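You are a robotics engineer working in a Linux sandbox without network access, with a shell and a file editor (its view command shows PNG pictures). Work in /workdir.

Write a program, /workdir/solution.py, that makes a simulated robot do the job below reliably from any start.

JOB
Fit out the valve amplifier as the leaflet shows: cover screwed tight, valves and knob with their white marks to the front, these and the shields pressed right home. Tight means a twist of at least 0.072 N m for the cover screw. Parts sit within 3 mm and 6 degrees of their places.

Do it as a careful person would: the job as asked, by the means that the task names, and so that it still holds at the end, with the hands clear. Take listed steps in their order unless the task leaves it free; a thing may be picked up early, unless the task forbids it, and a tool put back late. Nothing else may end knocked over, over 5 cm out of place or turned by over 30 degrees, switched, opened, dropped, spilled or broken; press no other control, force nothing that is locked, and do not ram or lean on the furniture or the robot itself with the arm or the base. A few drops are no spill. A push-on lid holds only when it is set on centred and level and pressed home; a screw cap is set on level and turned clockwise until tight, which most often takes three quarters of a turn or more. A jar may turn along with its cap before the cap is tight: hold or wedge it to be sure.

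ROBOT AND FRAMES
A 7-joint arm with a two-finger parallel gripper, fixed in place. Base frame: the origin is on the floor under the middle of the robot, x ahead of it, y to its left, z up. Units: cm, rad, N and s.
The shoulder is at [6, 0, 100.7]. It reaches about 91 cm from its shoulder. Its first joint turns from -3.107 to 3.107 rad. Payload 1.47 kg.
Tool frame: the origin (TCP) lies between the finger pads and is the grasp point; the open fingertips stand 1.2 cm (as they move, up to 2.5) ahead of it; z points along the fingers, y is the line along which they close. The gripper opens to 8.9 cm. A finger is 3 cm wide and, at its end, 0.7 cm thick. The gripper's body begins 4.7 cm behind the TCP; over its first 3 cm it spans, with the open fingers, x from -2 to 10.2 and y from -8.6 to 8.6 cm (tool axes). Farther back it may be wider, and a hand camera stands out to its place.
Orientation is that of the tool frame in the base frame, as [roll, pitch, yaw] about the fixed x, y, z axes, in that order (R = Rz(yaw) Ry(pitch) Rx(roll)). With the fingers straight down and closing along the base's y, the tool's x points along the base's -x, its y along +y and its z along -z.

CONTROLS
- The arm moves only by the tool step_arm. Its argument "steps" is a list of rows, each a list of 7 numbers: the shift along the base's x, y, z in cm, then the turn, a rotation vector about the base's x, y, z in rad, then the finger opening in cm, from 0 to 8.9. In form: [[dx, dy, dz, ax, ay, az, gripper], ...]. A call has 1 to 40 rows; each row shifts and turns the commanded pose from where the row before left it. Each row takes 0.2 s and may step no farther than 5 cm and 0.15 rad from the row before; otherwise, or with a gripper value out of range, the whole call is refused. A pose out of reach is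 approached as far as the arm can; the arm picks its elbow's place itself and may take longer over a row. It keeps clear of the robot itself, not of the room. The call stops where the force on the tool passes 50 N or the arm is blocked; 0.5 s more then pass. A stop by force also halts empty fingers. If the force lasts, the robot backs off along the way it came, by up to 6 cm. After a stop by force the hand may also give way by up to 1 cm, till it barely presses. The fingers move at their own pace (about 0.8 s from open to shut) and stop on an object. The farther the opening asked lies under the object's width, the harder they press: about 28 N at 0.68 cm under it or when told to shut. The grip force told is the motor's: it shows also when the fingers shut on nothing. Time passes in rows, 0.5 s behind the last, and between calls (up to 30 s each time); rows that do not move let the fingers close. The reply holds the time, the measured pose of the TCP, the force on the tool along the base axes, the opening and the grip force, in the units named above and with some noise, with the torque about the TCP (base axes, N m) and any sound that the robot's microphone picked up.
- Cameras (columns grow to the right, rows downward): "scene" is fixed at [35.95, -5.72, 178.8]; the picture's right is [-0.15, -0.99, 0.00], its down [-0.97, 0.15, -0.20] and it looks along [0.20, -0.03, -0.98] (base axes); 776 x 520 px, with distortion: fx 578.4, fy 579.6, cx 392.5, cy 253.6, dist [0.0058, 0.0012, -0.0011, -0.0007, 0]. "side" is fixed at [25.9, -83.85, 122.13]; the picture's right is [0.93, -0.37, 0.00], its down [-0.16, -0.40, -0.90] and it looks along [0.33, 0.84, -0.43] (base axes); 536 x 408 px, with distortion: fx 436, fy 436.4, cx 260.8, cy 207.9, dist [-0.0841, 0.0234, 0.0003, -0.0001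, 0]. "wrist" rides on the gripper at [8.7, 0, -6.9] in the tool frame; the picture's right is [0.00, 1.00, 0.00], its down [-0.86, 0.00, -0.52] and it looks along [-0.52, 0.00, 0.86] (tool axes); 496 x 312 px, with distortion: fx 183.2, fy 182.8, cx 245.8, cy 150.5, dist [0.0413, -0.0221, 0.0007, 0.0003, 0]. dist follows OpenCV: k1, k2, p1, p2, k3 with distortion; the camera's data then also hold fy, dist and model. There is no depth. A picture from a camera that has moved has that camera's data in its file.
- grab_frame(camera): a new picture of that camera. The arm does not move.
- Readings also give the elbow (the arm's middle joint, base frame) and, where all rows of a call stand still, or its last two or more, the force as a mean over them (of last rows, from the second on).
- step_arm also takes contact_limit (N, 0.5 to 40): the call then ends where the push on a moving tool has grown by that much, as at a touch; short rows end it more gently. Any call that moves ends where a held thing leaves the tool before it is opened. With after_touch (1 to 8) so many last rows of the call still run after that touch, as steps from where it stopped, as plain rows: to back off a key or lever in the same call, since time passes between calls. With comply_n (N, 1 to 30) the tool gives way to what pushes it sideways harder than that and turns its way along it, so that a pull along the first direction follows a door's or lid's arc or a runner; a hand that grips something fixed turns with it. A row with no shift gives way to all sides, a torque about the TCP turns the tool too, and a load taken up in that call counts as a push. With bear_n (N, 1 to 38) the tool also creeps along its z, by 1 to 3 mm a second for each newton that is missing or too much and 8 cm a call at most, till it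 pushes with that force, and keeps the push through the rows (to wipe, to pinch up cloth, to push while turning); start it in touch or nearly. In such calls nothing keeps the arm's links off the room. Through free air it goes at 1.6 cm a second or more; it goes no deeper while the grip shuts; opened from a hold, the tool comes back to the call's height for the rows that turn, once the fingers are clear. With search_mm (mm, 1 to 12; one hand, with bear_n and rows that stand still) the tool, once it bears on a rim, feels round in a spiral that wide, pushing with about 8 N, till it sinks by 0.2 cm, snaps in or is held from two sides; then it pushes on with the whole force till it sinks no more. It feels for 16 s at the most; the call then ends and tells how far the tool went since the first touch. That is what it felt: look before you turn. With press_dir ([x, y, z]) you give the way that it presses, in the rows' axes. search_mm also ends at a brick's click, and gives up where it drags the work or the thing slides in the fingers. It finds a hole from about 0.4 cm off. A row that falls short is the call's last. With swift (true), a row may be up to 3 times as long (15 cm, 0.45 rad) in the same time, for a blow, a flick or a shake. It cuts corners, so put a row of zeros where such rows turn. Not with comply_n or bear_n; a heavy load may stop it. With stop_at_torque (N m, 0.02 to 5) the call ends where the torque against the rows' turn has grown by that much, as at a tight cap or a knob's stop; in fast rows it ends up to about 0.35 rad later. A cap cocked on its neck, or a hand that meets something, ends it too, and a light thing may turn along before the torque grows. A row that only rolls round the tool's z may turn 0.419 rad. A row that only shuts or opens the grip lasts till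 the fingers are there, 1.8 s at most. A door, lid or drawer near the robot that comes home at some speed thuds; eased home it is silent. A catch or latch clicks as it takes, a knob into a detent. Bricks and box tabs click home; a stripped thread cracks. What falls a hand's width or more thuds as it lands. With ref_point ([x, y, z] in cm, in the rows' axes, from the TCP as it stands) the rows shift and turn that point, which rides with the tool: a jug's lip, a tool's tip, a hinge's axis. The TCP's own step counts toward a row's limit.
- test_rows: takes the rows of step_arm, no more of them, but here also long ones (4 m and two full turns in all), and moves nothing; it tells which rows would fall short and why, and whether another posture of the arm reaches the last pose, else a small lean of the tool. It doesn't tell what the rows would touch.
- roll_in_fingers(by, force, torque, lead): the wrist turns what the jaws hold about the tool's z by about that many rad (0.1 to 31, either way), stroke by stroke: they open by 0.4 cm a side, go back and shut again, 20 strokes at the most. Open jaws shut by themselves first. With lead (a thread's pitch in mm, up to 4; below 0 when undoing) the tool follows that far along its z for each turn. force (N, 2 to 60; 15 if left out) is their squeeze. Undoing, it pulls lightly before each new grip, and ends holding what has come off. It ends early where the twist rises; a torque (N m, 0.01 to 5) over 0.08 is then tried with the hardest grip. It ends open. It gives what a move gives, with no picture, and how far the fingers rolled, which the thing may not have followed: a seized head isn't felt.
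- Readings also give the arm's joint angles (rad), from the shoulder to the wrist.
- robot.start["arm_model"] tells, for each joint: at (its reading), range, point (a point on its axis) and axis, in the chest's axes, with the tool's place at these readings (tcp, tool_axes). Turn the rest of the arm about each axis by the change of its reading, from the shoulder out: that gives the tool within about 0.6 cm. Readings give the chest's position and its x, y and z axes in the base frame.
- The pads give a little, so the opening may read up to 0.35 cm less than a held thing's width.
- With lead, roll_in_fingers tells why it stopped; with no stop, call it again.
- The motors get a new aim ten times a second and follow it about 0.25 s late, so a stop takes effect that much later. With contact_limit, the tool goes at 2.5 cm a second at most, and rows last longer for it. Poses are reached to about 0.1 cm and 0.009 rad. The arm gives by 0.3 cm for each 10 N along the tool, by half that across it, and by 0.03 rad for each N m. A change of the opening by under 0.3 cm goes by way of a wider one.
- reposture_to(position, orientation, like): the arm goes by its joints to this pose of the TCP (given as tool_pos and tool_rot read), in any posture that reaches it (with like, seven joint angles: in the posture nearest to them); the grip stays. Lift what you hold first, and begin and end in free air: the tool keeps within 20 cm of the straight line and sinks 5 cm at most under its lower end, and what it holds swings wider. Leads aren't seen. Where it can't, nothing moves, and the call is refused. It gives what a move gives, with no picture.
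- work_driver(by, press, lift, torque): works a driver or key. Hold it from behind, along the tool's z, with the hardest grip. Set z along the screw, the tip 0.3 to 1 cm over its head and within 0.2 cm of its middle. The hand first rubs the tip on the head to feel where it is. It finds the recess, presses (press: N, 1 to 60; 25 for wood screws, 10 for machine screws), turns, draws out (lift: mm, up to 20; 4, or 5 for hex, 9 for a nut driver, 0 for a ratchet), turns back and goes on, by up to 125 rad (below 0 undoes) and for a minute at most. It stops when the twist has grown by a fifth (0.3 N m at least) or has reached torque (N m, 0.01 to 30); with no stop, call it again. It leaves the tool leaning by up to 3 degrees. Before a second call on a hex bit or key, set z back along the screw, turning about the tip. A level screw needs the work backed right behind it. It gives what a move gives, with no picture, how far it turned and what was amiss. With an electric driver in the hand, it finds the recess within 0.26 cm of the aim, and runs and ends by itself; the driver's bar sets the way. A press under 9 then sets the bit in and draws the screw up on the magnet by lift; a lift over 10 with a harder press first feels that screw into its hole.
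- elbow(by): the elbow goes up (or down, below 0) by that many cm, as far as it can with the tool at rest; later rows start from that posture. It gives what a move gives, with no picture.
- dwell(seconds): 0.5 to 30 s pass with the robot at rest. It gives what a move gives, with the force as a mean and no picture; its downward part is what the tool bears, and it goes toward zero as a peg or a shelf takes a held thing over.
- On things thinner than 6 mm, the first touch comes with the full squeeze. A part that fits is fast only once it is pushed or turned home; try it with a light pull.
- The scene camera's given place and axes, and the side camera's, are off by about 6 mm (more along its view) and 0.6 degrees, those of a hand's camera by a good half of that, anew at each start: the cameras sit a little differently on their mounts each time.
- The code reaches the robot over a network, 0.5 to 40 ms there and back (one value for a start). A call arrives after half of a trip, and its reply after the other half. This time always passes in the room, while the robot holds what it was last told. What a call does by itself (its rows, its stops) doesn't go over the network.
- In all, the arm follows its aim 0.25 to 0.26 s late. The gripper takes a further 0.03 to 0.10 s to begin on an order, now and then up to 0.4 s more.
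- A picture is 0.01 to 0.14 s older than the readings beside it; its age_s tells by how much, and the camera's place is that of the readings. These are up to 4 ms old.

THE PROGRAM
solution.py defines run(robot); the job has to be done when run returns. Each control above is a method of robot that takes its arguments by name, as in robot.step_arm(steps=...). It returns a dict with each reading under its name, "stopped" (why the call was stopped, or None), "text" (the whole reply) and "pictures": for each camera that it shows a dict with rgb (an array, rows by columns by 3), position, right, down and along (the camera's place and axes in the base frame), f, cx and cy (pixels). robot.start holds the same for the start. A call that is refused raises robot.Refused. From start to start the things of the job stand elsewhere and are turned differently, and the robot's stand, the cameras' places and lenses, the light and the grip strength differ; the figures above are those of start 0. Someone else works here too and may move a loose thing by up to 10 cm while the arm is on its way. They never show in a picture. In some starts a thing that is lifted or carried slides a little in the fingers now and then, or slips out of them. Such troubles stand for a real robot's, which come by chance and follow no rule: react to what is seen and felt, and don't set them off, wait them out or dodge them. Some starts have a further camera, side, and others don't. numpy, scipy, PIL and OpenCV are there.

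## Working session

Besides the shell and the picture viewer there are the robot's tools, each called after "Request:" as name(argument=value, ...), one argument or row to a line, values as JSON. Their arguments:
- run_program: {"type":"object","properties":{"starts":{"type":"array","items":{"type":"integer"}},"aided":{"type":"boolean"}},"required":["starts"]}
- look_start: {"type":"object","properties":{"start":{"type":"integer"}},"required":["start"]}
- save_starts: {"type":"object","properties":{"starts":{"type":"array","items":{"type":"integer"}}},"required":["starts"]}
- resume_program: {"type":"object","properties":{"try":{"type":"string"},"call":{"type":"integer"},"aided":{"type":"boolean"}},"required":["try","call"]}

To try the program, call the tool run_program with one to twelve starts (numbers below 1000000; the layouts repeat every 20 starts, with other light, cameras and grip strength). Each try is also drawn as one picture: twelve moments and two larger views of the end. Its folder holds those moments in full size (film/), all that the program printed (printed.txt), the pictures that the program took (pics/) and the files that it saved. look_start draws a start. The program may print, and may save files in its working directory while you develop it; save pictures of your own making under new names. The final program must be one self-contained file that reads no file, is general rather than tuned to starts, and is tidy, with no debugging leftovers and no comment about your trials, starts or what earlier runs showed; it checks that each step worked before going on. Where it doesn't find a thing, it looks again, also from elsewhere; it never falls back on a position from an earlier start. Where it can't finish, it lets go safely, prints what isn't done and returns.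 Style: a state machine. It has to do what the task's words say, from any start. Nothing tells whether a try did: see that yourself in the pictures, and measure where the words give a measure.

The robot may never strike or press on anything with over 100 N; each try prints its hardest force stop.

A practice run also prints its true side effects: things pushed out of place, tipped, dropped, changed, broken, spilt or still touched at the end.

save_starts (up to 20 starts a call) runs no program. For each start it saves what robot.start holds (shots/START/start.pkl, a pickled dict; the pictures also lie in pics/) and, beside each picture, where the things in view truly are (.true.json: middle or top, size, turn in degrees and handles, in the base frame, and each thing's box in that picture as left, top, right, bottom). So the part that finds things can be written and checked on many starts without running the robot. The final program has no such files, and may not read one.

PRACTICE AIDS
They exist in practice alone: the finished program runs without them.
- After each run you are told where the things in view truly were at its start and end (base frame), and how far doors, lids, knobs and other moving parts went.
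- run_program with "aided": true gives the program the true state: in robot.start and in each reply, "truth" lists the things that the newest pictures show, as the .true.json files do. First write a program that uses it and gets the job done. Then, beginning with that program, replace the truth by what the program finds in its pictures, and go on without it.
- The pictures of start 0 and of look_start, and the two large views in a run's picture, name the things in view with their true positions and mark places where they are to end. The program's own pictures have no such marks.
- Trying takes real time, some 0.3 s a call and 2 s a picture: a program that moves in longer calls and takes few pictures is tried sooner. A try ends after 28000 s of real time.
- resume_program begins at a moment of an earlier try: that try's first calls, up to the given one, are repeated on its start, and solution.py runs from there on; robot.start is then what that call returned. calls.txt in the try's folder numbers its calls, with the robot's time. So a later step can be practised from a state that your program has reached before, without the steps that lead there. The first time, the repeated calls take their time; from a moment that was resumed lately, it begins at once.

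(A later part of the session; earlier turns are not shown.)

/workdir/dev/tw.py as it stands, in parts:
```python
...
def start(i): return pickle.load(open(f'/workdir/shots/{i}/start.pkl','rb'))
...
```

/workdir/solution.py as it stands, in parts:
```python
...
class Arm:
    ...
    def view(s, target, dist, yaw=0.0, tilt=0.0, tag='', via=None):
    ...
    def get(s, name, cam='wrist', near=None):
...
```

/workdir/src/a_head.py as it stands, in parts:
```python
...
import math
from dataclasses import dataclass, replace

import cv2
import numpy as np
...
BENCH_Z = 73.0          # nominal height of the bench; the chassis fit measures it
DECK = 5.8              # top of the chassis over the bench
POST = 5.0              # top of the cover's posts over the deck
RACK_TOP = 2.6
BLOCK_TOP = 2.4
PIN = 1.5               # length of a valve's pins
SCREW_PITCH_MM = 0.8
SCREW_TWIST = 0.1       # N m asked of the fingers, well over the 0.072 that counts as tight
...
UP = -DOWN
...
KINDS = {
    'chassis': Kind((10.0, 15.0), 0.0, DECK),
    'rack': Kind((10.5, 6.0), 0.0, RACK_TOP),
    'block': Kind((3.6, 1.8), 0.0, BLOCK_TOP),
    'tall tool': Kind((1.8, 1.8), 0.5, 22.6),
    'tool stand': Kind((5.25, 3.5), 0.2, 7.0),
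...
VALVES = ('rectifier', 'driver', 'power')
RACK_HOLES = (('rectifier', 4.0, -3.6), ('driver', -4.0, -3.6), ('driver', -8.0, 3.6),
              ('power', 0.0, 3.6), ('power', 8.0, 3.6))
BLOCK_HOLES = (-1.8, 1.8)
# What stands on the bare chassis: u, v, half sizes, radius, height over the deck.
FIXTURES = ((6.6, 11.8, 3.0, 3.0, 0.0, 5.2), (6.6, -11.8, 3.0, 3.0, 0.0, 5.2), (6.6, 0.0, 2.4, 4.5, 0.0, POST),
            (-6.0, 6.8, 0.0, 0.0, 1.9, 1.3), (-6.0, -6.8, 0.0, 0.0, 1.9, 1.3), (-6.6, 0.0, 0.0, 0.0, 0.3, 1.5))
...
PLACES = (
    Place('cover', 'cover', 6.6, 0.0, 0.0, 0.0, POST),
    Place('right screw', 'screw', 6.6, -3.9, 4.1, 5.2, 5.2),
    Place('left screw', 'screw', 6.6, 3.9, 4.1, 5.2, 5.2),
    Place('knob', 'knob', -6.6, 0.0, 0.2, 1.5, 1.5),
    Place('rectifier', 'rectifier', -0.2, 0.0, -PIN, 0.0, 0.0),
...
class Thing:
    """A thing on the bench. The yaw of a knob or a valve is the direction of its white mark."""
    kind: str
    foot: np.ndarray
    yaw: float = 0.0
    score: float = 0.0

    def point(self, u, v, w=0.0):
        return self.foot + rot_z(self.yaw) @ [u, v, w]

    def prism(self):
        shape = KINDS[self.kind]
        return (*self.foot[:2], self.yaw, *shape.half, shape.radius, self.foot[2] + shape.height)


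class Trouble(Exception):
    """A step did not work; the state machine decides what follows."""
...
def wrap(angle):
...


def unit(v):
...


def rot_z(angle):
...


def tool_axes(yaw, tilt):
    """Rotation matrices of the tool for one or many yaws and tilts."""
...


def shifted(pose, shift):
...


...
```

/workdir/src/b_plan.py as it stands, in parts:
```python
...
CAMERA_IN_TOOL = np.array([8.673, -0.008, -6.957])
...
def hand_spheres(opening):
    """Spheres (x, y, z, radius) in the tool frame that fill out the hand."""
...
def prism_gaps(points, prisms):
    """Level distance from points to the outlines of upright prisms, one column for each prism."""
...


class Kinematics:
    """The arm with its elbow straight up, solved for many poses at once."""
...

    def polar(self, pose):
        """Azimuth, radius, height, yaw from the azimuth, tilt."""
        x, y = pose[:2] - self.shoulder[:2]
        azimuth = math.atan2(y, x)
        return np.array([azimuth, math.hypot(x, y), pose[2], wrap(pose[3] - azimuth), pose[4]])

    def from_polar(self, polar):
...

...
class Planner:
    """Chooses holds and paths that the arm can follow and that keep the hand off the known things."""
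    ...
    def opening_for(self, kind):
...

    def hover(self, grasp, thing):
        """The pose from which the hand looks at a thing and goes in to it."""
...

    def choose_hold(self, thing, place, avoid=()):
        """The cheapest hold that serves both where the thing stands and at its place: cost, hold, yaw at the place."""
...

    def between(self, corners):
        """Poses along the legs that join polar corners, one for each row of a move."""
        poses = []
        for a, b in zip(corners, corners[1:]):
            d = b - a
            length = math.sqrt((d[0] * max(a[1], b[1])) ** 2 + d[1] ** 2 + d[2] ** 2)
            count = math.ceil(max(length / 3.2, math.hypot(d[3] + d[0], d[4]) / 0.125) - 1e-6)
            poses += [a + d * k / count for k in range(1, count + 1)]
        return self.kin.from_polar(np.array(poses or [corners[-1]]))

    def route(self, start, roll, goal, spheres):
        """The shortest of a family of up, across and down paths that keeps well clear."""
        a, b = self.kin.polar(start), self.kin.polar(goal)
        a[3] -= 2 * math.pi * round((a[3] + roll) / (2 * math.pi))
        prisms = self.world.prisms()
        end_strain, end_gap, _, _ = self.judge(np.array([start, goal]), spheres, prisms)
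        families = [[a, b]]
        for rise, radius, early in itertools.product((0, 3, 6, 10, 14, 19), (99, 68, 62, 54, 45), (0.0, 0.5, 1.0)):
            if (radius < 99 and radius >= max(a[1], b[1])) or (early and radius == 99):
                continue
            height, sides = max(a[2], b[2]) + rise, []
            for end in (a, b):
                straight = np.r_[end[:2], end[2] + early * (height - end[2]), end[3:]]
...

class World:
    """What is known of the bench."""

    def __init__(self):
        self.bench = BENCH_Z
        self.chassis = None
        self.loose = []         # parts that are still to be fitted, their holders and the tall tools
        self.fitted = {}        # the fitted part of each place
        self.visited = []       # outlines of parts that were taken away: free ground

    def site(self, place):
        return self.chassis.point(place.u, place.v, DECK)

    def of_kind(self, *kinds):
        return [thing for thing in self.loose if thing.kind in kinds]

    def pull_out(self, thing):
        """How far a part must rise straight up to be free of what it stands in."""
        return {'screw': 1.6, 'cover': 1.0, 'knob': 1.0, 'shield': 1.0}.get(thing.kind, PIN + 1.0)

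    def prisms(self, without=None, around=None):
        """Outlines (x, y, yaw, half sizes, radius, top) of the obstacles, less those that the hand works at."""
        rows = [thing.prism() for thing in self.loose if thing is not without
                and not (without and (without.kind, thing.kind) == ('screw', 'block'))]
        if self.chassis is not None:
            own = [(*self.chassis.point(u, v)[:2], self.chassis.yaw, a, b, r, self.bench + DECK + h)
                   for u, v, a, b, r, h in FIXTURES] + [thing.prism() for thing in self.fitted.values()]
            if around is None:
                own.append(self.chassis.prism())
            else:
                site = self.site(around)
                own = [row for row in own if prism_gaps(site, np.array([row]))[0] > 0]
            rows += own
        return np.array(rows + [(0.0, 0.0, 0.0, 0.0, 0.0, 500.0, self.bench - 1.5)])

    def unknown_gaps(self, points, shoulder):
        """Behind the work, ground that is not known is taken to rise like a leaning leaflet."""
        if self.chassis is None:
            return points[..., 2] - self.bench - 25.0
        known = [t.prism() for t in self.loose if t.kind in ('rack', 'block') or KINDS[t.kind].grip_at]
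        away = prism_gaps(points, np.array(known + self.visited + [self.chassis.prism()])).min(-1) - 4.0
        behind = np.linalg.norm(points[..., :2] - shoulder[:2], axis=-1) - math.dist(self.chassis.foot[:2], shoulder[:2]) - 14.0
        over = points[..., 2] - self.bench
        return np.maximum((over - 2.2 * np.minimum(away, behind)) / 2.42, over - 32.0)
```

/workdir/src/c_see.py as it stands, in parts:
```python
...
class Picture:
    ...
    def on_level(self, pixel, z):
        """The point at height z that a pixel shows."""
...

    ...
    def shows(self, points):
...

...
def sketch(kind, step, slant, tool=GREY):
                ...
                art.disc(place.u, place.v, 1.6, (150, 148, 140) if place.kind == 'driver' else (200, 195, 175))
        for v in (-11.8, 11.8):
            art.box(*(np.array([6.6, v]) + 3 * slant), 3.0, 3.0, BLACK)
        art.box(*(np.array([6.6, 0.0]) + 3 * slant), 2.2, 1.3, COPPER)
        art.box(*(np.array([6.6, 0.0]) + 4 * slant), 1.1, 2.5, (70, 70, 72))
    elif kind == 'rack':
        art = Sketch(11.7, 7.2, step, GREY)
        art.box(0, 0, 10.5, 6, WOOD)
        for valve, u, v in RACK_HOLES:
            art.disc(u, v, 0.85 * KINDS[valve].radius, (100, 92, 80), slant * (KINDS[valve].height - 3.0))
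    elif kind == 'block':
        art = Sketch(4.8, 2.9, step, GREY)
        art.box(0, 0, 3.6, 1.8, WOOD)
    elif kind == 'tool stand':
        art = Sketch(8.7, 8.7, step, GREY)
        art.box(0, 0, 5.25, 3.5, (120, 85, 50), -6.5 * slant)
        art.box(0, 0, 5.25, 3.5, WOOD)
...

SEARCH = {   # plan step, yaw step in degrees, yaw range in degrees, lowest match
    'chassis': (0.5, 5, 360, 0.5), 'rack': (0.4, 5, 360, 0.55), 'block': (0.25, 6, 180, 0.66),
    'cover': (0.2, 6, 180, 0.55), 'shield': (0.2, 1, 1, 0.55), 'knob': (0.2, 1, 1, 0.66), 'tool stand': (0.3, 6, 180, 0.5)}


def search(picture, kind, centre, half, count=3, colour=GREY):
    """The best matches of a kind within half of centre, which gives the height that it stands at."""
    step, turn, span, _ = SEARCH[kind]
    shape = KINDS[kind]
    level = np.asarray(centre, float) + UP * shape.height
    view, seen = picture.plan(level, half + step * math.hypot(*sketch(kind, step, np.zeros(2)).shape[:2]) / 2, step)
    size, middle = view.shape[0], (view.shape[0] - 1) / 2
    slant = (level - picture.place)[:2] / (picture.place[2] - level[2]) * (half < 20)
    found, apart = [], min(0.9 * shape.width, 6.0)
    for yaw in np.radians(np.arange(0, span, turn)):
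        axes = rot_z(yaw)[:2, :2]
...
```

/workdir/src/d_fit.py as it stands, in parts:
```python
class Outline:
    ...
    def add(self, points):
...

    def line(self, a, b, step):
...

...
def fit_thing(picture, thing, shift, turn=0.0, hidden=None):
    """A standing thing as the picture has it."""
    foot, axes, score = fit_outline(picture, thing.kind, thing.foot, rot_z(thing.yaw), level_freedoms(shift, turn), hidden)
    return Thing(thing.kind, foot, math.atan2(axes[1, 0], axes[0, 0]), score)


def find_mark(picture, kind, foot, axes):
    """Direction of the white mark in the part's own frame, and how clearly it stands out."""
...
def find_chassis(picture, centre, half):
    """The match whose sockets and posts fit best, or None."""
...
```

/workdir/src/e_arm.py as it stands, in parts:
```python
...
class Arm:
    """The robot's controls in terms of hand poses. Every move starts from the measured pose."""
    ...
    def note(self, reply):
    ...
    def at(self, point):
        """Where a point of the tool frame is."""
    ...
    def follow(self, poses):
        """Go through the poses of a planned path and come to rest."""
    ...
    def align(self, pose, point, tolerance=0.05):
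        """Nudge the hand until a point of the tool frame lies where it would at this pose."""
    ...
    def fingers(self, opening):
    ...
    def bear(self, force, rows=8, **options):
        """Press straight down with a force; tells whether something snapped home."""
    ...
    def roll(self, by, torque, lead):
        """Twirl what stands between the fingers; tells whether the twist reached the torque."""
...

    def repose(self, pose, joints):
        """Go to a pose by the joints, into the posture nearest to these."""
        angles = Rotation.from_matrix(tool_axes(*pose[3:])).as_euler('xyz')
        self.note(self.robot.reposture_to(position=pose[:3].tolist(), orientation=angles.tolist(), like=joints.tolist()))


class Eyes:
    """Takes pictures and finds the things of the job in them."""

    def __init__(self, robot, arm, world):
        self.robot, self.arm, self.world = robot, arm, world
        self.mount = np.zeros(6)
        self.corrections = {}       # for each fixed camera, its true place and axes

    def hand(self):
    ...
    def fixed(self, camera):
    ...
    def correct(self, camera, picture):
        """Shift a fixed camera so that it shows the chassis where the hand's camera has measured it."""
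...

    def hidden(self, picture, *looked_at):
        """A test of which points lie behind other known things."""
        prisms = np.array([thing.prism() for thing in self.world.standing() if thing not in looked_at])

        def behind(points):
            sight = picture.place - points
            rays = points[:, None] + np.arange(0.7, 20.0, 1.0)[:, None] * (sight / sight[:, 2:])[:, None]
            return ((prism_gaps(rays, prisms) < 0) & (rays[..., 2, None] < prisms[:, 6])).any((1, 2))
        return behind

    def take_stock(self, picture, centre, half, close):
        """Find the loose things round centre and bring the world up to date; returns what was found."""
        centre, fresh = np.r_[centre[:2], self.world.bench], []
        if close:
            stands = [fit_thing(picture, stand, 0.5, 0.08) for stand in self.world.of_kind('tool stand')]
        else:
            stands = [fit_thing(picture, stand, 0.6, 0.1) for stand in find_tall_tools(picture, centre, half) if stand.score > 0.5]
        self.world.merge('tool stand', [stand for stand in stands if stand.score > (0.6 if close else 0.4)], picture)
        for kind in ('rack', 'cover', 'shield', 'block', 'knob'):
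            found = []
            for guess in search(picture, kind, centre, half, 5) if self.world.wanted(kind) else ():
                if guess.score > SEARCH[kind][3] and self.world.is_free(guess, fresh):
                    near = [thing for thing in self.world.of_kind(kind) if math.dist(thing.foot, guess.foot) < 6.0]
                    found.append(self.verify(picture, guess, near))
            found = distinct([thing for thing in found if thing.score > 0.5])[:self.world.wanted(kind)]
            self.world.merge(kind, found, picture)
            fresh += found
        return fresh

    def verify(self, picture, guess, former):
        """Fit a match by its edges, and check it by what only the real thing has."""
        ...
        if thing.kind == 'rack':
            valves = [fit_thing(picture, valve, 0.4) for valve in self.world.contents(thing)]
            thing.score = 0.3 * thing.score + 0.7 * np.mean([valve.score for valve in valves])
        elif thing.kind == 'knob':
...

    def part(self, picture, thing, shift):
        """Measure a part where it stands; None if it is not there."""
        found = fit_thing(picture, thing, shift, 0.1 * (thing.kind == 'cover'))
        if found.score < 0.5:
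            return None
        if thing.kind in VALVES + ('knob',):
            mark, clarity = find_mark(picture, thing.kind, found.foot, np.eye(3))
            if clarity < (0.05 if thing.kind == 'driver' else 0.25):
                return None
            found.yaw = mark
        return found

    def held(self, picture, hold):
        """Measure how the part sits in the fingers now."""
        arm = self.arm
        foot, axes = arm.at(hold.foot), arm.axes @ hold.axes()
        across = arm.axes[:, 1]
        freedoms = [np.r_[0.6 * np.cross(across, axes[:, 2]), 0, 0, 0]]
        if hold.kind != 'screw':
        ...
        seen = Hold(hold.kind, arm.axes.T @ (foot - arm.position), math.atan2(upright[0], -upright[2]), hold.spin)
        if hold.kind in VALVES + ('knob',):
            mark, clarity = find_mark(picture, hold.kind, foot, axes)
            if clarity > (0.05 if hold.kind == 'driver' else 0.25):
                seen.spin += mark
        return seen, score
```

```bash
cd /workdir; python3 - <<'E'
p='src/a_head.py'; s=open(p).read()
s=s.replace("from dataclasses import dataclass, replace\n","from dataclasses import dataclass, replace\nfrom enum import Enum, auto\n")
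old=s[s.index("RACK_HOLES = ("):s.index("# What stands on the bare chassis")]
new='''MARKED = VALVES + ('knob',)
# What a holder is stocked with: kind, u, v and height of its foot in the holder's frame.
HOLES = {'rack': (('rectifier', 4.0, -3.6, 1.1), ('driver', -4.0, -3.6, 1.1), ('driver', -8.0, 3.6, 1.1),
                  ('power', 0.0, 3.6, 1.1), ('power', 8.0, 3.6, 1.1)),
         'block': (('screw', -1.8, 0.0, 1.6), ('screw', 1.8, 0.0, 1.6)),
         'tool stand': (('tall tool', 0.0, 0.0, 0.0),)}
HOLDER = {kind: holder for holder, holes in HOLES.items() for kind, *_ in holes}
'''
s=s.replace(old,new).replace("RACK_TOP = 2.6\nBLOCK_TOP = 2.4\n","").replace("0.0, RACK_TOP)","0.0, 2.6)").replace("0.0, BLOCK_TOP)","0.0, 2.4)")
s=s.replace("""    score: float = 0.0

    def point""","""    score: float = 0.0
    hole: tuple = None      # the holder's kind and the hole's number, for what stands in a holder

    def is_like(self, other):
        return other is not None and self.kind == other.kind and math.dist(self.foot, other.foot) < 1.7

    def point""")
open(p,'w').write(s)

p='src/c_see.py'; s=open(p).read()
s=s.replace("for valve, u, v in RACK_HOLES:","for valve, u, v, _ in HOLES[kind]:")
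old=s[s.index("SEARCH = {"):s.index("def search(")]
new='''SEARCH = {   # plan step, yaw step in degrees, yaw range in degrees
    'chassis': (0.5, 5, 360), 'rack': (0.4, 5, 360), 'block': (0.25, 6, 180), 'tool stand': (0.3, 6, 180),
    'cover': (0.2, 6, 180), 'shield': (0.2, 1, 1), 'knob': (0.2, 1, 1)}


'''
s=s.replace(old,new).replace("step, turn, span, _ = SEARCH[kind]","step, turn, span = SEARCH[kind]")
open(p,'w').write(s)
p='src/d_fit.py'; s=open(p).read()
s=s.replace("return Thing(thing.kind, foot, math.atan2(axes[1, 0], axes[0, 0]), score)","return replace(thing, foot=foot, yaw=math.atan2(axes[1, 0], axes[0, 0]), score=score)")
open(p,'w').write(s)

p='src/b_plan.py'; s=open(p).read()
old=s[s.index("class World:"):s.index("    def unknown_gaps")]
new='''class World:
    """What is known of the bench."""

    def __init__(self):
        self.chassis = None
        self.loose = []         # holders, and the parts that stand by themselves
        self.emptied = set()    # the holders' holes that parts were taken from
        self.fitted = []        # places that have their part
        self.visited = []       # outlines of parts that were taken away: free ground

    @property
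    def bench(self):
        return BENCH_Z if self.chassis is None else self.chassis.foot[2]

    def site(self, place):
        return self.chassis.point(place.u, place.v, DECK)

    def at_home(self, place):
        return Thing(place.kind, self.site(place) + UP * place.home, self.chassis.yaw + (place.turn or 0.0))

    def contents(self, holder):
        return [Thing(kind, holder.point(*at), wrap(holder.yaw + math.pi), hole=(holder.kind, number))
                for number, (kind, *at) in enumerate(HOLES.get(holder.kind, ())) if (holder.kind, number) not in self.emptied]

    def unfitted(self):
        return self.loose + [thing for holder in self.loose for thing in self.contents(holder)]

    def of_kind(self, kind):
        return [thing for thing in self.unfitted() if thing.kind == kind]

    def wanted(self, kind):
        """How many things of a kind should stand about."""
        if kind in HOLES:
            return 2 if kind == 'tool stand' else 1
        return sum(place.kind == kind and place not in self.fitted for place in PLACES)

    def is_free(self, thing, others):
        """Whether a thing could stand there, beside the chassis and these others."""
        prisms = np.array([other.prism() for other in [self.chassis, *self.of_kind('tool stand'), *others]])
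        return prism_gaps(thing.foot, prisms).min() > 0.3 * KINDS[thing.kind].width

    def merge(self, kind, found, picture):
        """Take new finds as the last word. Former ones stay while too few are known, first those that are out of view."""
        former = [thing for thing in self.of_kind(kind) if all(math.dist(thing.foot, new.foot) > 3.0 for new in found)]
        former.sort(key=lambda thing: bool(picture.shows(thing.foot)))
        self.loose = [thing for thing in self.loose if thing.kind != kind] + (found + former)[:self.wanted(kind)]

    def take(self, part):
        self.loose = [thing for thing in self.loose if not thing.is_like(part)]
        self.emptied.add(part.hole)
        self.visited.append(part.prism())

    def pull_out(self, thing):
        """How far a part must rise straight up to be free of what it stands in."""
        return {'screw': 1.6, 'cover': 1.0, 'knob': 1.0, 'shield': 1.0}.get(thing.kind, PIN + 1.0)

    def prisms(self, without=None, around=None):
        """Outlines (x, y, yaw, half sizes, radius, top) of the obstacles, less those that the hand works at."""
        rows = [thing.prism() for thing in self.unfitted() if not thing.is_like(without)
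                and not (without and (without.kind, thing.kind) == ('screw', 'block'))]
        own = [(*self.chassis.point(u, v)[:2], self.chassis.yaw, a, b, r, self.bench + DECK + h) for u, v, a, b, r, h in FIXTURES]
        own += [self.at_home(place).prism() for place in self.fitted] + [self.chassis.prism()]
        if around is not None:
            own = [row for row in own if prism_gaps(self.site(around), np.array([row]))[0] > 0]
        return np.array(rows + own + [(0.0, 0.0, 0.0, 0.0, 0.0, 500.0, self.bench - 1.5)])

'''
s=s.replace(old,new)
s=s.replace("""        if self.chassis is None:
            return points[..., 2] - self.bench - 25.0
        known = [t.prism() for t in self.loose if t.kind in ('rack', 'block') or KINDS[t.kind].grip_at]
""","""        known = [thing.prism() for thing in self.loose if thing.kind != 'tool stand']
""")
s=s.replace('''    def between(self, corners):''','''    def view(self, target, start, height, side=None, yaws=np.arange(-2.5, 2.6, 0.5), tilts=(0.0, 0.3, -0.3)):
        """A pose near start with the camera about that high over the target, and on that side of it."""
        azimuth, poses, extras = self.kin.polar(np.r_[target, 0.0, 0.0])[0], [], []
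        for yaw, tilt, slant, higher in itertools.product(yaws, tilts, (0.4, 0.2, 0.6), (0.0, 4.0, -4.0)):
            axes = tool_axes(azimuth + yaw, tilt)
            sight = axes @ [-slant, 0.0, 1.0]
            camera = target + sight / sight[2] * (height + higher)
            pose = np.r_[camera - axes @ CAMERA_IN_TOOL, azimuth + yaw, tilt]
            extra = 0.02 * math.dist(pose[:3], start[:3]) + 0.25 * abs(yaw - self.kin.polar(start)[3])
            extra += 0.5 * abs(tilt) + 1.5 * abs(slant - 0.4) + 0.1 * abs(higher) + 5 * max(0.8 + sight[2] / np.linalg.norm(sight), 0)
            if side is not None:
                extra += 0.3 * np.linalg.norm((camera - target)[:2] - 0.45 * height * np.array([math.cos(side), math.sin(side)]))
            poses.append([pose])
            extras.append(extra)
        cost = self.cost(np.array(poses), hand_spheres(8.9), self.world.prisms(), least=2.0) + extras
        if not np.isfinite(cost.min()):
            raise Trouble('there is no pose to look from')
        return poses[np.argmin(cost)][0]

    def between(self, corners):''')
s=s.replace("""        a, b = self.kin.polar(start), self.kin.polar(goal)
        a[3] -= 2 * math.pi * round((a[3] + roll) / (2 * math.pi))
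""","""        a, b = self.kin.polar(start, roll), self.kin.polar(goal)
""")
s=s.replace('''    def polar(self, pose):
        """Azimuth, radius, height, yaw from the azimuth, tilt."""
        x, y = pose[:2] - self.shoulder[:2]
        azimuth = math.atan2(y, x)
        return np.array([azimuth, math.hypot(x, y), pose[2], wrap(pose[3] - azimuth), pose[4]])''','''    def polar(self, pose, roll=0.0):
        """Azimuth, radius, height, yaw from the azimuth (wound as the last joint's roll tells), tilt."""
        x, y = pose[:2] - self.shoulder[:2]
        azimuth = math.atan2(y, x)
        return np.array([azimuth, math.hypot(x, y), pose[2], wrap(pose[3] - azimuth + roll) - roll, pose[4]])''')
open(p,'w').write(s)

p='src/e_arm.py'; s=open(p).read()
old=s[s.index("    def repose(self"):s.index("class Eyes:")]
new='''    def raise_elbow(self):
        if abs(self.joints[2]) > 0.15:
            self.note(self.robot.elbow(by=12.0))


'''
s=s.replace(old,new)
old=s[s.index("    def hidden(self"):s.index("    def take_stock")]
new='''    def hidden(self, picture, held=None):
        """A test of which points of the chassis lie behind its parts, or behind the one in the fingers."""
        things = [self.world.at_home(place) for place in self.world.fitted]
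        prisms = np.array([thing.prism() for thing in things + [self.world.chassis]])
        spheres = held.spheres() if held else np.zeros((0, 4))
        centres = self.arm.position + spheres[:, :3] @ self.arm.axes.T

        def behind(points):
            sight = picture.place - points
            rays = points[:, None] + np.arange(0.2, 13.0, 0.8)[:, None] * (sight / sight[:, 2:])[:, None]
            standing = ((prism_gaps(rays, prisms) < 0) & (rays[..., 2, None] < prisms[:, 6])).any((1, 2))
            return standing | (np.linalg.norm(rays[:, :, None] - centres, axis=-1) < spheres[:, 3] + 0.5).any((1, 2))
        return behind

'''
s=s.replace(old,new)
s=s.replace("if guess.score > SEARCH[kind][3] and","if guess.score > 0.25 and")
s=s.replace("""            valves = [fit_thing(picture, valve, 0.4) for valve in self.world.contents(thing)]
            thing.score = 0.3 * thing.score + 0.7 * np.mean([valve.score for valve in valves])""","""            valves = [fit_thing(picture, valve, 0.3).score for valve in self.world.contents(thing)]
            thing.score = 0.5 * thing.score + 0.5 * np.mean([score for score in valves if score] or [thing.score])""")
old=s[s.index("    def part(self"):s.index("    def held(self")]
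new='''    def part(self, picture, thing, shift):
        """Measure a part where it stands, and tell whether its mark shows; None if it is not there."""
        found = fit_thing(picture, thing, shift, 0.1 * (thing.kind == 'cover'))
        if found.score < 0.5:
            return None, False
        mark = self.mark(picture, thing.kind, found.foot, np.eye(3))
        if mark is not None:
            found.yaw = mark
        return found, mark is not None or thing.kind not in MARKED

    @staticmethod
    def mark(picture, kind, foot, axes):
        if kind not in MARKED:
            return None
        mark, clarity = find_mark(picture, kind, foot, axes)
        return mark if clarity > (0.06 if kind == 'driver' else 0.3) else None

'''
s=s.replace(old,new)
old=s[s.index("        if hold.kind in VALVES + ('knob',):\n            mark"):s.index("        return seen, score")]
s=s.replace(old,"        seen.spin += self.mark(picture, hold.kind, foot, axes) or 0.0\n")
open(p,'w').write(s)
E
cat > src/f_job.py <<'E'


# ---------------------------------------------------------------------------------------------------- the job

class State(Enum):
    SURVEY = auto()
    CALIBRATE = auto()
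    NEXT = auto()
    LOCATE = auto()
    APPROACH = auto()
    GRASP = auto()
    CARRY = auto()
    FIT = auto()
    RELEASE = auto()
    CHECK = auto()
    TIGHTEN = auto()
    RECOVER = auto()
    FINISH = auto()
    DONE = auto()


class Job:
    """The state machine. Each state is a method that does its step, checks it and names the next state."""
    TRIES = 6

    def __init__(self, robot):
        self.robot, self.world, self.arm = robot, World(), Arm(robot)
        self.kin = Kinematics(robot.start)
        self.planner, self.eyes = Planner(self.kin, self.world), Eyes(robot, self.arm, self.world)
        screws = [place for place in PLACES if place.kind == 'screw']
        self.steps = [('fit', place) for place in PLACES]
        after = PLACES.index(screws[-1]) + 1
        self.steps[after:after] = [('tighten', place) for place in screws]
        self.surveys, self.troubles, self.calibrated = 0, 0, False
        self.scene = None       # the newest picture of the fixed camera
        self.part = None        # the part in work, as it last stood
        self.hold = None        # how it is to sit, or sits, in the fingers
        self.holding = False
        self.yaw = 0.0          # its yaw at its place

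    @property
    def place(self):
        return self.steps[0][1]

    def run(self):
        state = State.SURVEY
        while state is not State.DONE:
            try:
                state = getattr(self, state.name.lower())()
            except (Trouble, self.robot.Refused) as trouble:
                print(f'{state.name.lower()}: {trouble}')
                self.troubles += 1
                state = State.DONE if state is State.FINISH else State.RECOVER if self.troubles < self.TRIES else State.FINISH
        if self.steps:
            print('Not done: ' + ', '.join(f'{action} the {place.name}' for action, place in self.steps))
        else:
            print('The amplifier is fitted out.')

    # ------------------------------------------------------------------------------------------------ moves

    def go(self, pose):
        """Go to a pose by a path that keeps clear."""
        spheres = hand_spheres(max(self.arm.gap, self.arm.opening))
        if self.holding:
            spheres = np.r_[spheres, self.hold.spheres()]
        self.arm.raise_elbow()
        path = self.planner.route(self.arm.pose, self.arm.joints[6], pose, spheres)
        if path is None:
            raise Trouble('there is no clear way')
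        self.arm.follow(path)
        if self.holding:
            self.check_grip()

    def rise(self, height):
        """Go straight up by that much."""
        self.arm.line(shifted(self.arm.pose, UP * height), pace=1.5)

    def park(self, camera):
        """Draw the arm back to where it hides least of the work from a fixed camera."""
        data, here = self.robot.start['pictures'][camera], self.kin.polar(self.arm.pose, self.arm.joints[6])
        eye, along = np.array(data['position']), np.array(data['along'])
        middle = eye + along * (BENCH_Z - eye[2]) / along[2] if self.world.chassis is None else self.world.chassis.foot
        azimuth = self.kin.polar(np.r_[middle, 0.0, 0.0])[0]
        sights = unit(middle + np.outer(np.arange(-40, 41, 10), rot_z(azimuth)[:, 1]) - eye)

        def in_the_way(polar):
            wrist = self.kin.from_polar(polar)[:3] + UP * 25.0
            return np.maximum(16.0 - np.linalg.norm(np.cross(wrist - eye, sights), axis=1), 0).sum() + abs(polar[0] - here[0])

        parks = sorted((np.array([azimuth + side, 30.0, BENCH_Z + 31.0, np.clip(here[3], -1.7, 1.7), 0.0])
                        for side in (-0.9, 0.0, 0.9)), key=in_the_way)
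        park = parks[self.surveys % len(parks)]
        if self.calibrated:
            self.go(self.kin.from_polar(park))
        else:
            self.arm.follow(self.planner.between([here, park]))
            self.arm.raise_elbow()

    def check_grip(self):
        if abs(self.arm.gap - KINDS[self.hold.kind].width + 0.1) > 0.35:
            self.holding = False
            raise Trouble(f'the {self.hold.kind} is not in the fingers')

    def foot_height(self):
        """Height of the held part's foot over the deck."""
        return self.arm.at(self.hold.foot)[2] - self.world.site(self.place)[2]

    def over(self, height):
        """The hand pose that has the held part's foot that high over its place."""
        return self.hold.pose(self.world.site(self.place) + UP * height, self.yaw)

    # ----------------------------------------------------------------------------------------------- states

    def survey(self):
        """Find the chassis and the loose things with the fixed camera."""
        self.park('scene')
        self.surveys += 1
        self.scene = self.eyes.fixed('scene')
        chassis = find_chassis(self.scene, self.scene.on_level(self.scene.centre, self.world.bench), 55.0)
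        if self.calibrated:
            if chassis is not None and math.dist(chassis.foot, self.world.chassis.foot) > 1.0:
                self.world.chassis = chassis
        elif chassis is None:
            raise Trouble('the chassis is not in sight')
        else:
            self.world.chassis = chassis
        self.eyes.take_stock(self.scene, self.world.chassis.foot, 55.0, close=False)
        return State.NEXT if self.calibrated else State.CALIBRATE

    def calibrate(self):
        """Measure the chassis and the hand camera's mount from three views, then correct the fixed camera."""
        sign, pictures = math.copysign(1.0, -self.arm.joints[6]), []
        for yaw, tilt in ((1.7 * sign, -0.1), (0.0, 0.35), (-1.7 * sign, 0.2)):
            target = self.world.chassis.point(-1.5, 0.0, DECK)
            self.go(self.planner.view(target, self.arm.pose, 21.0, yaws=[yaw], tilts=[tilt]))
            pictures.append(self.eyes.hand())
        chassis = find_chassis(pictures[1], self.world.chassis.foot, 14.0)
        if chassis is None:
            raise Trouble('the chassis is not where it was seen')
        self.eyes.mount, self.world.chassis, miss = calibrate(pictures, chassis, self.eyes.mount)
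        if miss > 0.4:
            raise Trouble('the views of the chassis do not agree')
        self.calibrated = True
        self.eyes.correct('scene', self.scene)
        self.eyes.take_stock(self.scene, self.world.chassis.foot, 55.0, close=False)
        return State.NEXT

    def next(self):
        if not self.steps:
            return State.FINISH
        return State.TIGHTEN if self.steps[0][0] == 'tighten' else State.LOCATE

    def step_done(self):
        self.steps.pop(0)
        self.troubles = 0
        return State.NEXT

    def locate(self):
        """Look at where a part of the kind should stand, from several sides if need be, and choose the part and its hold."""
        kind = self.place.kind
        self.arm.opening = 8.9
        for aim in sorted(self.world.of_kind(kind), key=lambda thing: math.dist(thing.foot, self.arm.position)):
            front = aim.yaw if kind in VALVES else self.kin.polar(np.r_[aim.foot, 0.0, 0.0])[0] + math.pi
            for side in (front if kind in VALVES else None, front + 1.6, front - 1.6, front + math.pi):
                self.go(self.planner.view(aim.foot, self.arm.pose, 27.0, side))
                picture = self.eyes.hand()
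                fresh = self.eyes.take_stock(picture, aim.foot, 17.0, close=True)
                offers = [thing for holder in fresh for thing in [holder, *self.world.contents(holder)] if thing.kind == kind]
                parts = [part for part, whole in (self.eyes.part(picture, offer, 0.35) for offer in offers) if whole]
                options = [(*self.planner.choose_hold(part, self.place), part) for part in parts]
                if options:
                    _, self.hold, self.yaw, self.part = min(options, key=lambda option: option[0])
                    if self.hold is None:
                        raise Trouble(f'the hand has no room at the {kind}')
                    return State.APPROACH
        raise Trouble(f'no {kind} is found')

    def approach(self):
        """Hover at the part and measure it from close by."""
        self.arm.opening = self.planner.opening_for(self.part.kind)
        self.go(self.planner.hover(self.hold.pose(self.part.foot, self.part.yaw), self.part))
        seen, _ = self.eyes.part(self.eyes.hand(), self.part, 0.6)
        if seen is None or math.dist(seen.foot, self.part.foot) > 0.5 or abs(wrap(seen.yaw - self.part.yaw)) > 0.3:
            raise Trouble(f'the {self.part.kind} no longer stands as it did')
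        self.part = seen
        return State.GRASP

    def grasp(self):
        """Go in, shut the fingers and draw the part out."""
        arm, part = self.arm, self.part
        grasp = self.hold.pose(part.foot, part.yaw)
        arm.line(self.planner.hover(grasp, part))
        if not arm.line(grasp, touch=4.0):
            raise Trouble(f'the hand touched something on its way to the {part.kind}')
        arm.align(grasp, np.array([0.0, 0.0, 1.5]), 0.08)
        arm.fingers(KINDS[part.kind].width - 1.0)
        self.check_grip()
        self.holding = True
        self.hold = replace(self.hold, foot=arm.axes.T @ (part.foot - arm.position) * [1, 0, 1])
        self.world.take(part)
        arm.line(shifted(grasp, UP * self.world.pull_out(part)), pace=0.6)
        self.check_grip()
        return State.CARRY

    def carry(self):
        """Bring the part over its place, and look at how it sits in the fingers and where the chassis is."""
        self.go(self.over(self.place.clear + 2.0))
        picture = self.eyes.hand()
        seen, score = self.eyes.held(picture, self.hold)
        if score > 0.4:
            self.hold = seen
        chassis = fit_thing(picture, self.world.chassis, 0.6, 0.04, self.eyes.hidden(picture, self.hold))
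        if chassis.score > 0.45 and math.dist(chassis.point(self.place.u, self.place.v, DECK), self.world.site(self.place)) > 0.2:
            self.world.chassis = chassis
        return State.FIT

    def fit(self):
        """Lower the part until it touches, then bring it home."""
        arm, place = self.arm, self.place
        arm.line(self.over(place.clear + 0.6))
        arm.align(self.over(place.clear + 0.6), self.hold.foot, 0.1 if place.clear > place.meet else 0.05)
        if place.clear > place.meet and arm.line(self.over(place.meet + 0.5), pace=0.35, touch=3.0):
            arm.align(self.over(place.meet + 0.4), self.hold.foot)
        arm.line(self.over(place.home - 0.6), pace=0.12, touch=3.0)
        if place.kind == 'cover':
            home = self.foot_height() < place.home + 0.3
        elif place.kind == 'screw':
            if self.foot_height() > place.home + 0.35:
                arm.bear(6.0, search_mm=3)
            home = self.foot_height() < place.home + 0.45
        else:
            home = any(arm.bear(force, search_mm=3) for force in (20.0, 24.0, 28.0))
        if place.kind != 'cover':
            arm.bear(1.0, rows=6)
        self.check_grip()
        if not home:
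            raise Trouble(f'the {place.name} does not go home')
        return State.RELEASE

    def release(self):
        self.arm.fingers(self.planner.opening_for(self.place.kind))
        self.holding = False
        self.world.fitted.append(self.place)
        part = self.world.at_home(self.place)
        self.rise(part.foot[2] + KINDS[part.kind].height + 5.0 - self.arm.position[2])
        return State.CHECK

    def check(self):
        """Look at the fitted part."""
        picture = self.eyes.hand()
        return self.step_done()

    def tighten(self):
        """Twirl a screw down between the fingertips until it is tight."""
        arm, cover_top = self.arm, self.world.site(self.place) + UP * KINDS['cover'].height
        tip = np.array([0.0, 0.0, 2.5])

        def tips_at(height, yaw):
            return np.r_[cover_top + UP * (height + tip[2]), yaw, 0.0]

        yaw = self.kin.polar(np.r_[cover_top, 0.0, 0.0])[0]
        arm.opening = 1.8
        self.go(tips_at(3.0, yaw))
        if not arm.line(tips_at(0.45, yaw), pace=0.35, touch=3.0):
            raise Trouble(f'the fingers do not get round the {self.place.name}')
        arm.align(tips_at(0.45, yaw), tip)
        arm.roll(28.0, SCREW_TWIST, SCREW_PITCH_MM)
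        for _ in range(3):
            arm.raise_elbow()
            yaw = arm.pose[3]
            arm.align(tips_at(0.15, yaw), tip)
            arm.bear(1.5, rows=10)
            level = arm.at(tip)[2] - cover_top[2]
            arm.align(tips_at(level + 0.05, yaw), tip, 0.04)
            if arm.roll(16.0, SCREW_TWIST, 0.02):
                self.rise(4.0)
                return self.step_done()
        raise Trouble(f'the {self.place.name} does not get tight')

    def recover(self):
        """Get clear, and take up the step again."""
        if self.holding:
            self.rise(max(self.place.clear + 2.0 - self.foot_height(), 0.5))
            return State.CARRY
        self.arm.fingers(max(self.arm.opening, self.arm.gap + 1.4) if self.arm.gap < 7.4 else 8.9)
        self.rise(max(self.world.bench + 20.0 - self.arm.position[2], 0.5))
        return State.NEXT if self.calibrated and self.troubles % 2 else State.SURVEY

    def finish(self):
        """Leave the hand open and clear of the work."""
        self.rise(max(self.world.bench + 26.0 - self.arm.position[2], 0.5))
        self.surveys = 0
        self.park('scene')
        return State.DONE


def run(robot):
    Job(robot).run()
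E
cat > dev/tail.py <<'E'


# ---- development wrapper
import pickle, time, traceback
np.set_printoptions(precision=2, suppress=True, linewidth=220)
NAMES = {'amplifier chassis': 'chassis', 'transformer cover': 'cover', 'cover screw': 'screw', 'volume knob': 'knob', 'rectifier valve': 'rectifier', 'driver valve': 'driver', 'power valve': 'power', 'valve shield': 'shield', 'valve rack': 'rack', 'cover screw block': 'block', 'blue screwdriver block': 'tool stand'}
class Spy:
    def __init__(s, robot):
        s.r, s.start, s.Refused, s.log, s.job, s.state, s.truth, s.n = robot, robot.start, robot.Refused, [], None, '', [], 0
    def __getattr__(s, name):
        def call(**kw):
            d = getattr(s.r, name)(**kw); s.n += 1; j = s.job
            if name == 'grab_frame':
                s.truth = d.get('truth', [])
                s.log.append(dict(n=s.n, state=s.state, step=(j.steps[0][0], j.place.name) if j.steps else None, cam=kw['camera'], pic=d['pictures'][kw['camera']], truth=s.truth,
                                  reply={k: v for k, v in j.arm.reply.items() if k not in ('pictures', 'truth', 'arm_model')}, mount=j.eyes.mount.copy(), holding=j.holding,
                                  hold=j.hold and vars(j.hold).copy(), part=j.part and vars(j.part).copy(), chassis=j.world.chassis and vars(j.world.chassis).copy(),
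                                  loose=[vars(t).copy() for t in j.world.loose], emptied=set(j.world.emptied), fitted=[p.name for p in j.world.fitted], corr=dict(j.eyes.corrections)))
            else:
                extra = [l for l in d['text'].split('\n') if l.split(':')[0] not in ('t', 'tool_pos', 'tool_rot', 'force', 'mean force', 'moment', 'finger_gap', 'gripper_force', 'joint angles', 'elbow', 'chest position', 'chest axes', "joints allow a turn about the tool's z of")]
                if extra or VERBOSE:
                    print(f"      #{s.n} {name} { {k: v for k, v in kw.items() if k not in ('steps', 'press_dir')} } t={d['t']} p={d['tool_pos']} F={d.get('mean force', d['force'])} gap={d['finger_gap']} gf={d['gripper_force']} J3={d['joint angles'][2]}", [e[:110] for e in extra])
            return d
        return call
    def true(s, kind, near):
        best = None
        for x in s.truth:
            if NAMES.get(x['name']) == kind:
                h = KINDS[kind].height if kind != 'chassis' else 11.0
                t = Thing(kind, np.array([*x['centre'][:2], x['centre'][2] - h / 2]), wrap(math.radians(x['yaw'] + {'chassis': 90, 'knob': -90}.get(kind, 0))), x['tilt'])
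                if best is None or math.dist(t.foot, near) < math.dist(best.foot, near): best = t
        return best
    def cmp(s, tag, t):
        g = s.true(t.kind, t.foot)
        e = wrap(t.yaw - g.yaw) if g else 0
        if t.kind in ('cover', 'block', 'tool stand'): e = wrap(2 * e) / 2
        print(f'   {tag} {t.kind} {t.foot} s={t.score:.2f}', f'err {t.foot - g.foot} yaw {math.degrees(e):.1f} tilt {g.score}' if g else 'no truth')
class DevJob(Job):
    pass
def traced(name):
    def state(self):
        spy = self.robot; spy.state = name; t0 = time.process_time()
        print(f"#{spy.n} t={self.arm.reply['t']} {name} {self.place.name if self.steps else ''}")
        if name == 'tighten' and not TIGHTEN: return self.step_done()
        place = self.place if self.steps else None
        out = getattr(Job, name)(self)
        if name == 'calibrate': print('   mount', np.round(self.eyes.mount, 3).tolist()); spy.cmp('', self.world.chassis)
        if name in ('survey', 'calibrate'): print('   ', [(t.kind, np.round(t.foot[:2], 1).tolist(), round(t.score, 2)) for t in self.world.loose])
        if name in ('locate', 'approach'): spy.cmp('', self.part)
        if name == 'locate' : print(f'   hold {self.hold.foot} lean {math.degrees(self.hold.lean):.0f} spin {math.degrees(self.hold.spin):.0f}')
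        if name in ('grasp', 'carry'): print(f'   hold {self.hold.foot} lean {math.degrees(self.hold.lean):.1f} spin {math.degrees(self.hold.spin):.1f}')
        if name == 'carry':
            A = self.arm.axes @ self.hold.axes(); h = KINDS[self.hold.kind].height / 2
            spy.cmp('in hand', Thing(self.hold.kind, self.arm.at(self.hold.foot) + h * (A[:, 2] - UP), math.atan2(A[1, 0], A[0, 0])))
        if name == 'fit': print(f'   foot {self.arm.at(self.hold.foot) - self.world.at_home(place).foot}')
        if name == 'check': spy.cmp('RESULT', self.world.at_home(place))
        if name == 'tighten': self.eyes.hand(); spy.cmp('RESULT', self.world.at_home(place)); spy.cmp('RESULT', self.world.at_home(PLACES[0]))
        return out
    return state
for _s in State:
    if _s is not State.DONE: setattr(DevJob, _s.name.lower(), traced(_s.name.lower()))
def run(robot):
    spy = Spy(robot); spy.job = job = DevJob(spy)
    job.steps = [s for s in job.steps if ONLY is None or s[1].kind in ONLY]
    try: job.run()
    except Exception: traceback.print_exc(file=__import__('sys').stdout)
    pickle.dump(dict(log=spy.log, start={k: v for k, v in robot.start.items()}), open('log.pkl', 'wb'))
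E
cat > dev/mk.sh <<'E'
#!/bin/bash
# mk.sh final | mk.sh "TIGHTEN=False; ..."
cd /workdir
if [ "$1" = final ]; then cat src/[a-f]_*.py > solution.py
else (cat src/[a-f]_*.py dev/tail.py; echo "TIGHTEN=True; VERBOSE=False; ONLY=None"; echo "$1") > solution.py; fi
python3 -m py_compile solution.py && wc -l solution.py
E
chmod +x dev/mk.sh; dev/mk.sh "TIGHTEN=False"; python3 -m pyflakes solution.py 2>&1 | head
```

```text
1500 solution.py
python3.13: No module named pyflakes
```

Request:
run_program(
  starts=[1],
  aided=true,
)

```text
start 1: the program ran to its end; ended at 293 s after 134 calls; force stops 0; side effects: triode screw is still touched; picture: runs/021_start1/film.png
truly, at the start (base frame, cm): amplifier chassis middle [43.8, 2.0, 78.5], turned -90.0 degrees; transformer cover middle [45.4, -25.3, 75.6], turned -81.0 degrees; cover screw middle [55.7, -26.3, 75.6], turned -175.0 degrees; cover screw middle [56.1, -29.9, 75.6], turned -175.0 degrees; volume knob middle [55.1, -17.1, 73.9], turned -27.0 degrees; rectifier valve middle [50.3, 23.2, 79.5], turned -147.0 degrees; driver valve middle [38.5, 30.7, 78.6], turned 153.0 degrees; driver valve middle [42.3, 23.4, 78.6], turned -132.0 degrees; power valve middle [46.5, 30.5, 80.4], turned 138.0 degrees; power valve middle [54.5, 30.2, 80.4], turned -167.0 degrees; valve shield middle [35.5, -17.4, 77.1], turned 31.0 degrees; valve shield middle [37.1, -24.8, 77.1], turned 152.0 degrees; valve rack middle [46.4, 26.9, 74.3], turned -92.0 degrees; cross screwdriver middle [61.3, 9.8, 74.5], turned -86.0 degrees
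truly, at the end (base frame, cm): amplifier chassis middle [43.8, 2.0, 78.5], turned -90.0 degrees; transformer cover middle [50.4, 1.9, 81.4], turned -100.0 degrees; cover screw middle [23.6, 24.2, 100.9], turned -92.0 degrees; volume knob middle [55.1, -17.1, 73.9], turned -27.0 degrees; rectifier valve middle [50.3, 23.2, 79.5], turned -147.0 degrees; driver valve middle [38.5, 30.7, 78.6], turned 153.0 degrees; driver valve middle [42.3, 23.4, 78.6], turned -132.0 degrees; power valve middle [46.5, 30.5, 80.4], turned 138.0 degrees; power valve middle [54.5, 30.2, 80.4], turned -167.0 degrees; valve shield middle [35.5, -17.4, 77.1], turned 31.0 degrees; valve shield middle [37.1, -24.8, 77.1], turned 152.0 degrees; valve rack middle [46.4, 26.9, 74.3], turned -92.0 degrees; woofer screw middle [42.3, 43.1, 75.6], turned 180.0 degrees; cross screwdriver middle [35.0, 46.0, 74.5], turned -90.0 degrees; electric cross screwdriver middle [52.7, 48.5, 88.9], turned -90.0 degrees; woofer screw middle [42.3, 46.7, 75.6], turned -180.0 degrees
truly, parts that move: way bar (green end pushed in: it drives in; red: o slides from -5 (shut) to 5 (open) mm: 5 at the start, 5 to 5 on the way, 5 at the end; electric cross screwdriver shaft turns from 0 (shut) to 360 (open) degrees: -0 at the start, -0 to -0 on the way, -0 at the end
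 5.9, 88.07] F=[-0.17, -0.18, 5.97] gap=0.86 gf=27.5 J3=0.131 ['the tool went since the first touch: [0.29, -0.03, 0.0]']
fit: the left screw does not go home
#102 t=209.1 recover left screw
#103 t=210.0 carry left screw
   hold [-0.05 -0.    4.01] lean 0.0 spin -60.0
   in hand screw [50.35  5.9  86.11] s=0.00 err [-0.05 -0.    0.11] yaw 93.0 tilt 1
#105 t=210.9 fit left screw
      #111 step_arm {'contact_limit': 3.0} t=217.2 p=[50.48, 5.85, 88.06] F=[-0.6, 0.7, -0.2] gap=0.86 gf=28.1 J3=0.131 ['stopped in row 8: the force on the tool changed by as much as was asked; the commanded pose now lies on the ro']
      #112 step_arm {'bear_n': 6.0, 'search_mm': 3} t=234.3 p=[50.8, 5.85, 88.06] F=[-0.15, -0.03, 5.95] gap=0.86 gf=27.8 J3=0.127 ['the tool went since the first touch: [0.3, 0.03, 0.0]']
fit: the left screw does not go home
#113 t=236.0 recover left screw
#114 t=237.0 carry left screw
   hold [-0.05 -0.    4.01] lean 0.0 spin -60.0
   in hand screw [50.46  5.82 86.1 ] s=0.00 err [-0.04  0.02  0.1 ] yaw 93.9 tilt 3
#116 t=237.9 fit left screw
      #122 step_arm {'contact_limit': 3.0} t=243.8 p=[50.4, 5.85, 88.06] F=[1.3, 0.0, 1.1] gap=0.86 gf=28.1 J3=0.127 ['stopped in row 6: the force on the tool changed by as much as was asked; the commanded pose now lies on the ro']
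      #123 step_arm {'bear_n': 6.0, 'search_mm': 3} t=261.0 p=[50.74, 5.86, 88.06] F=[-0.14, -0.1, 5.88] gap=0.86 gf=27.9 J3=0.124 ['the tool went since the first touch: [0.27, -0.01, 0.0]']
fit: the left screw does not go home
#124 t=262.7 recover left screw
#125 t=263.6 carry left screw
   hold [-0.05 -0.    4.01] lean 0.0 spin -60.0
   in hand screw [50.47  5.8  86.04] s=0.00 err [-0.03  0.    0.04] yaw 93.9 tilt 0
#127 t=264.6 fit left screw
      #130 step_arm {'contact_limit': 3.0} t=268.8 p=[50.45, 5.95, 88.09] F=[0.4, -0.5, 0.1] gap=0.86 gf=28.0 J3=0.124 ['stopped in row 8: the force on the tool changed by as much as was asked; the commanded pose now lies on the ro']
      #131 step_arm {'bear_n': 6.0, 'search_mm': 3} t=285.9 p=[50.78, 5.97, 88.05] F=[-0.15, -0.05, 5.96] gap=0.86 gf=27.7 J3=0.12 ['the tool went since the first touch: [0.32, 0.03, 0.0]']
fit: the left screw does not go home
#132 t=287.6 finish left screw
Not done: fit the left screw, tighten the right screw, tighten the left screw, fit the knob, fit the rectifier, fit the right driver valve, fit the left driver valve, fit the right shield, fit the left shield, fit the right power valve, fit the left power valve
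```

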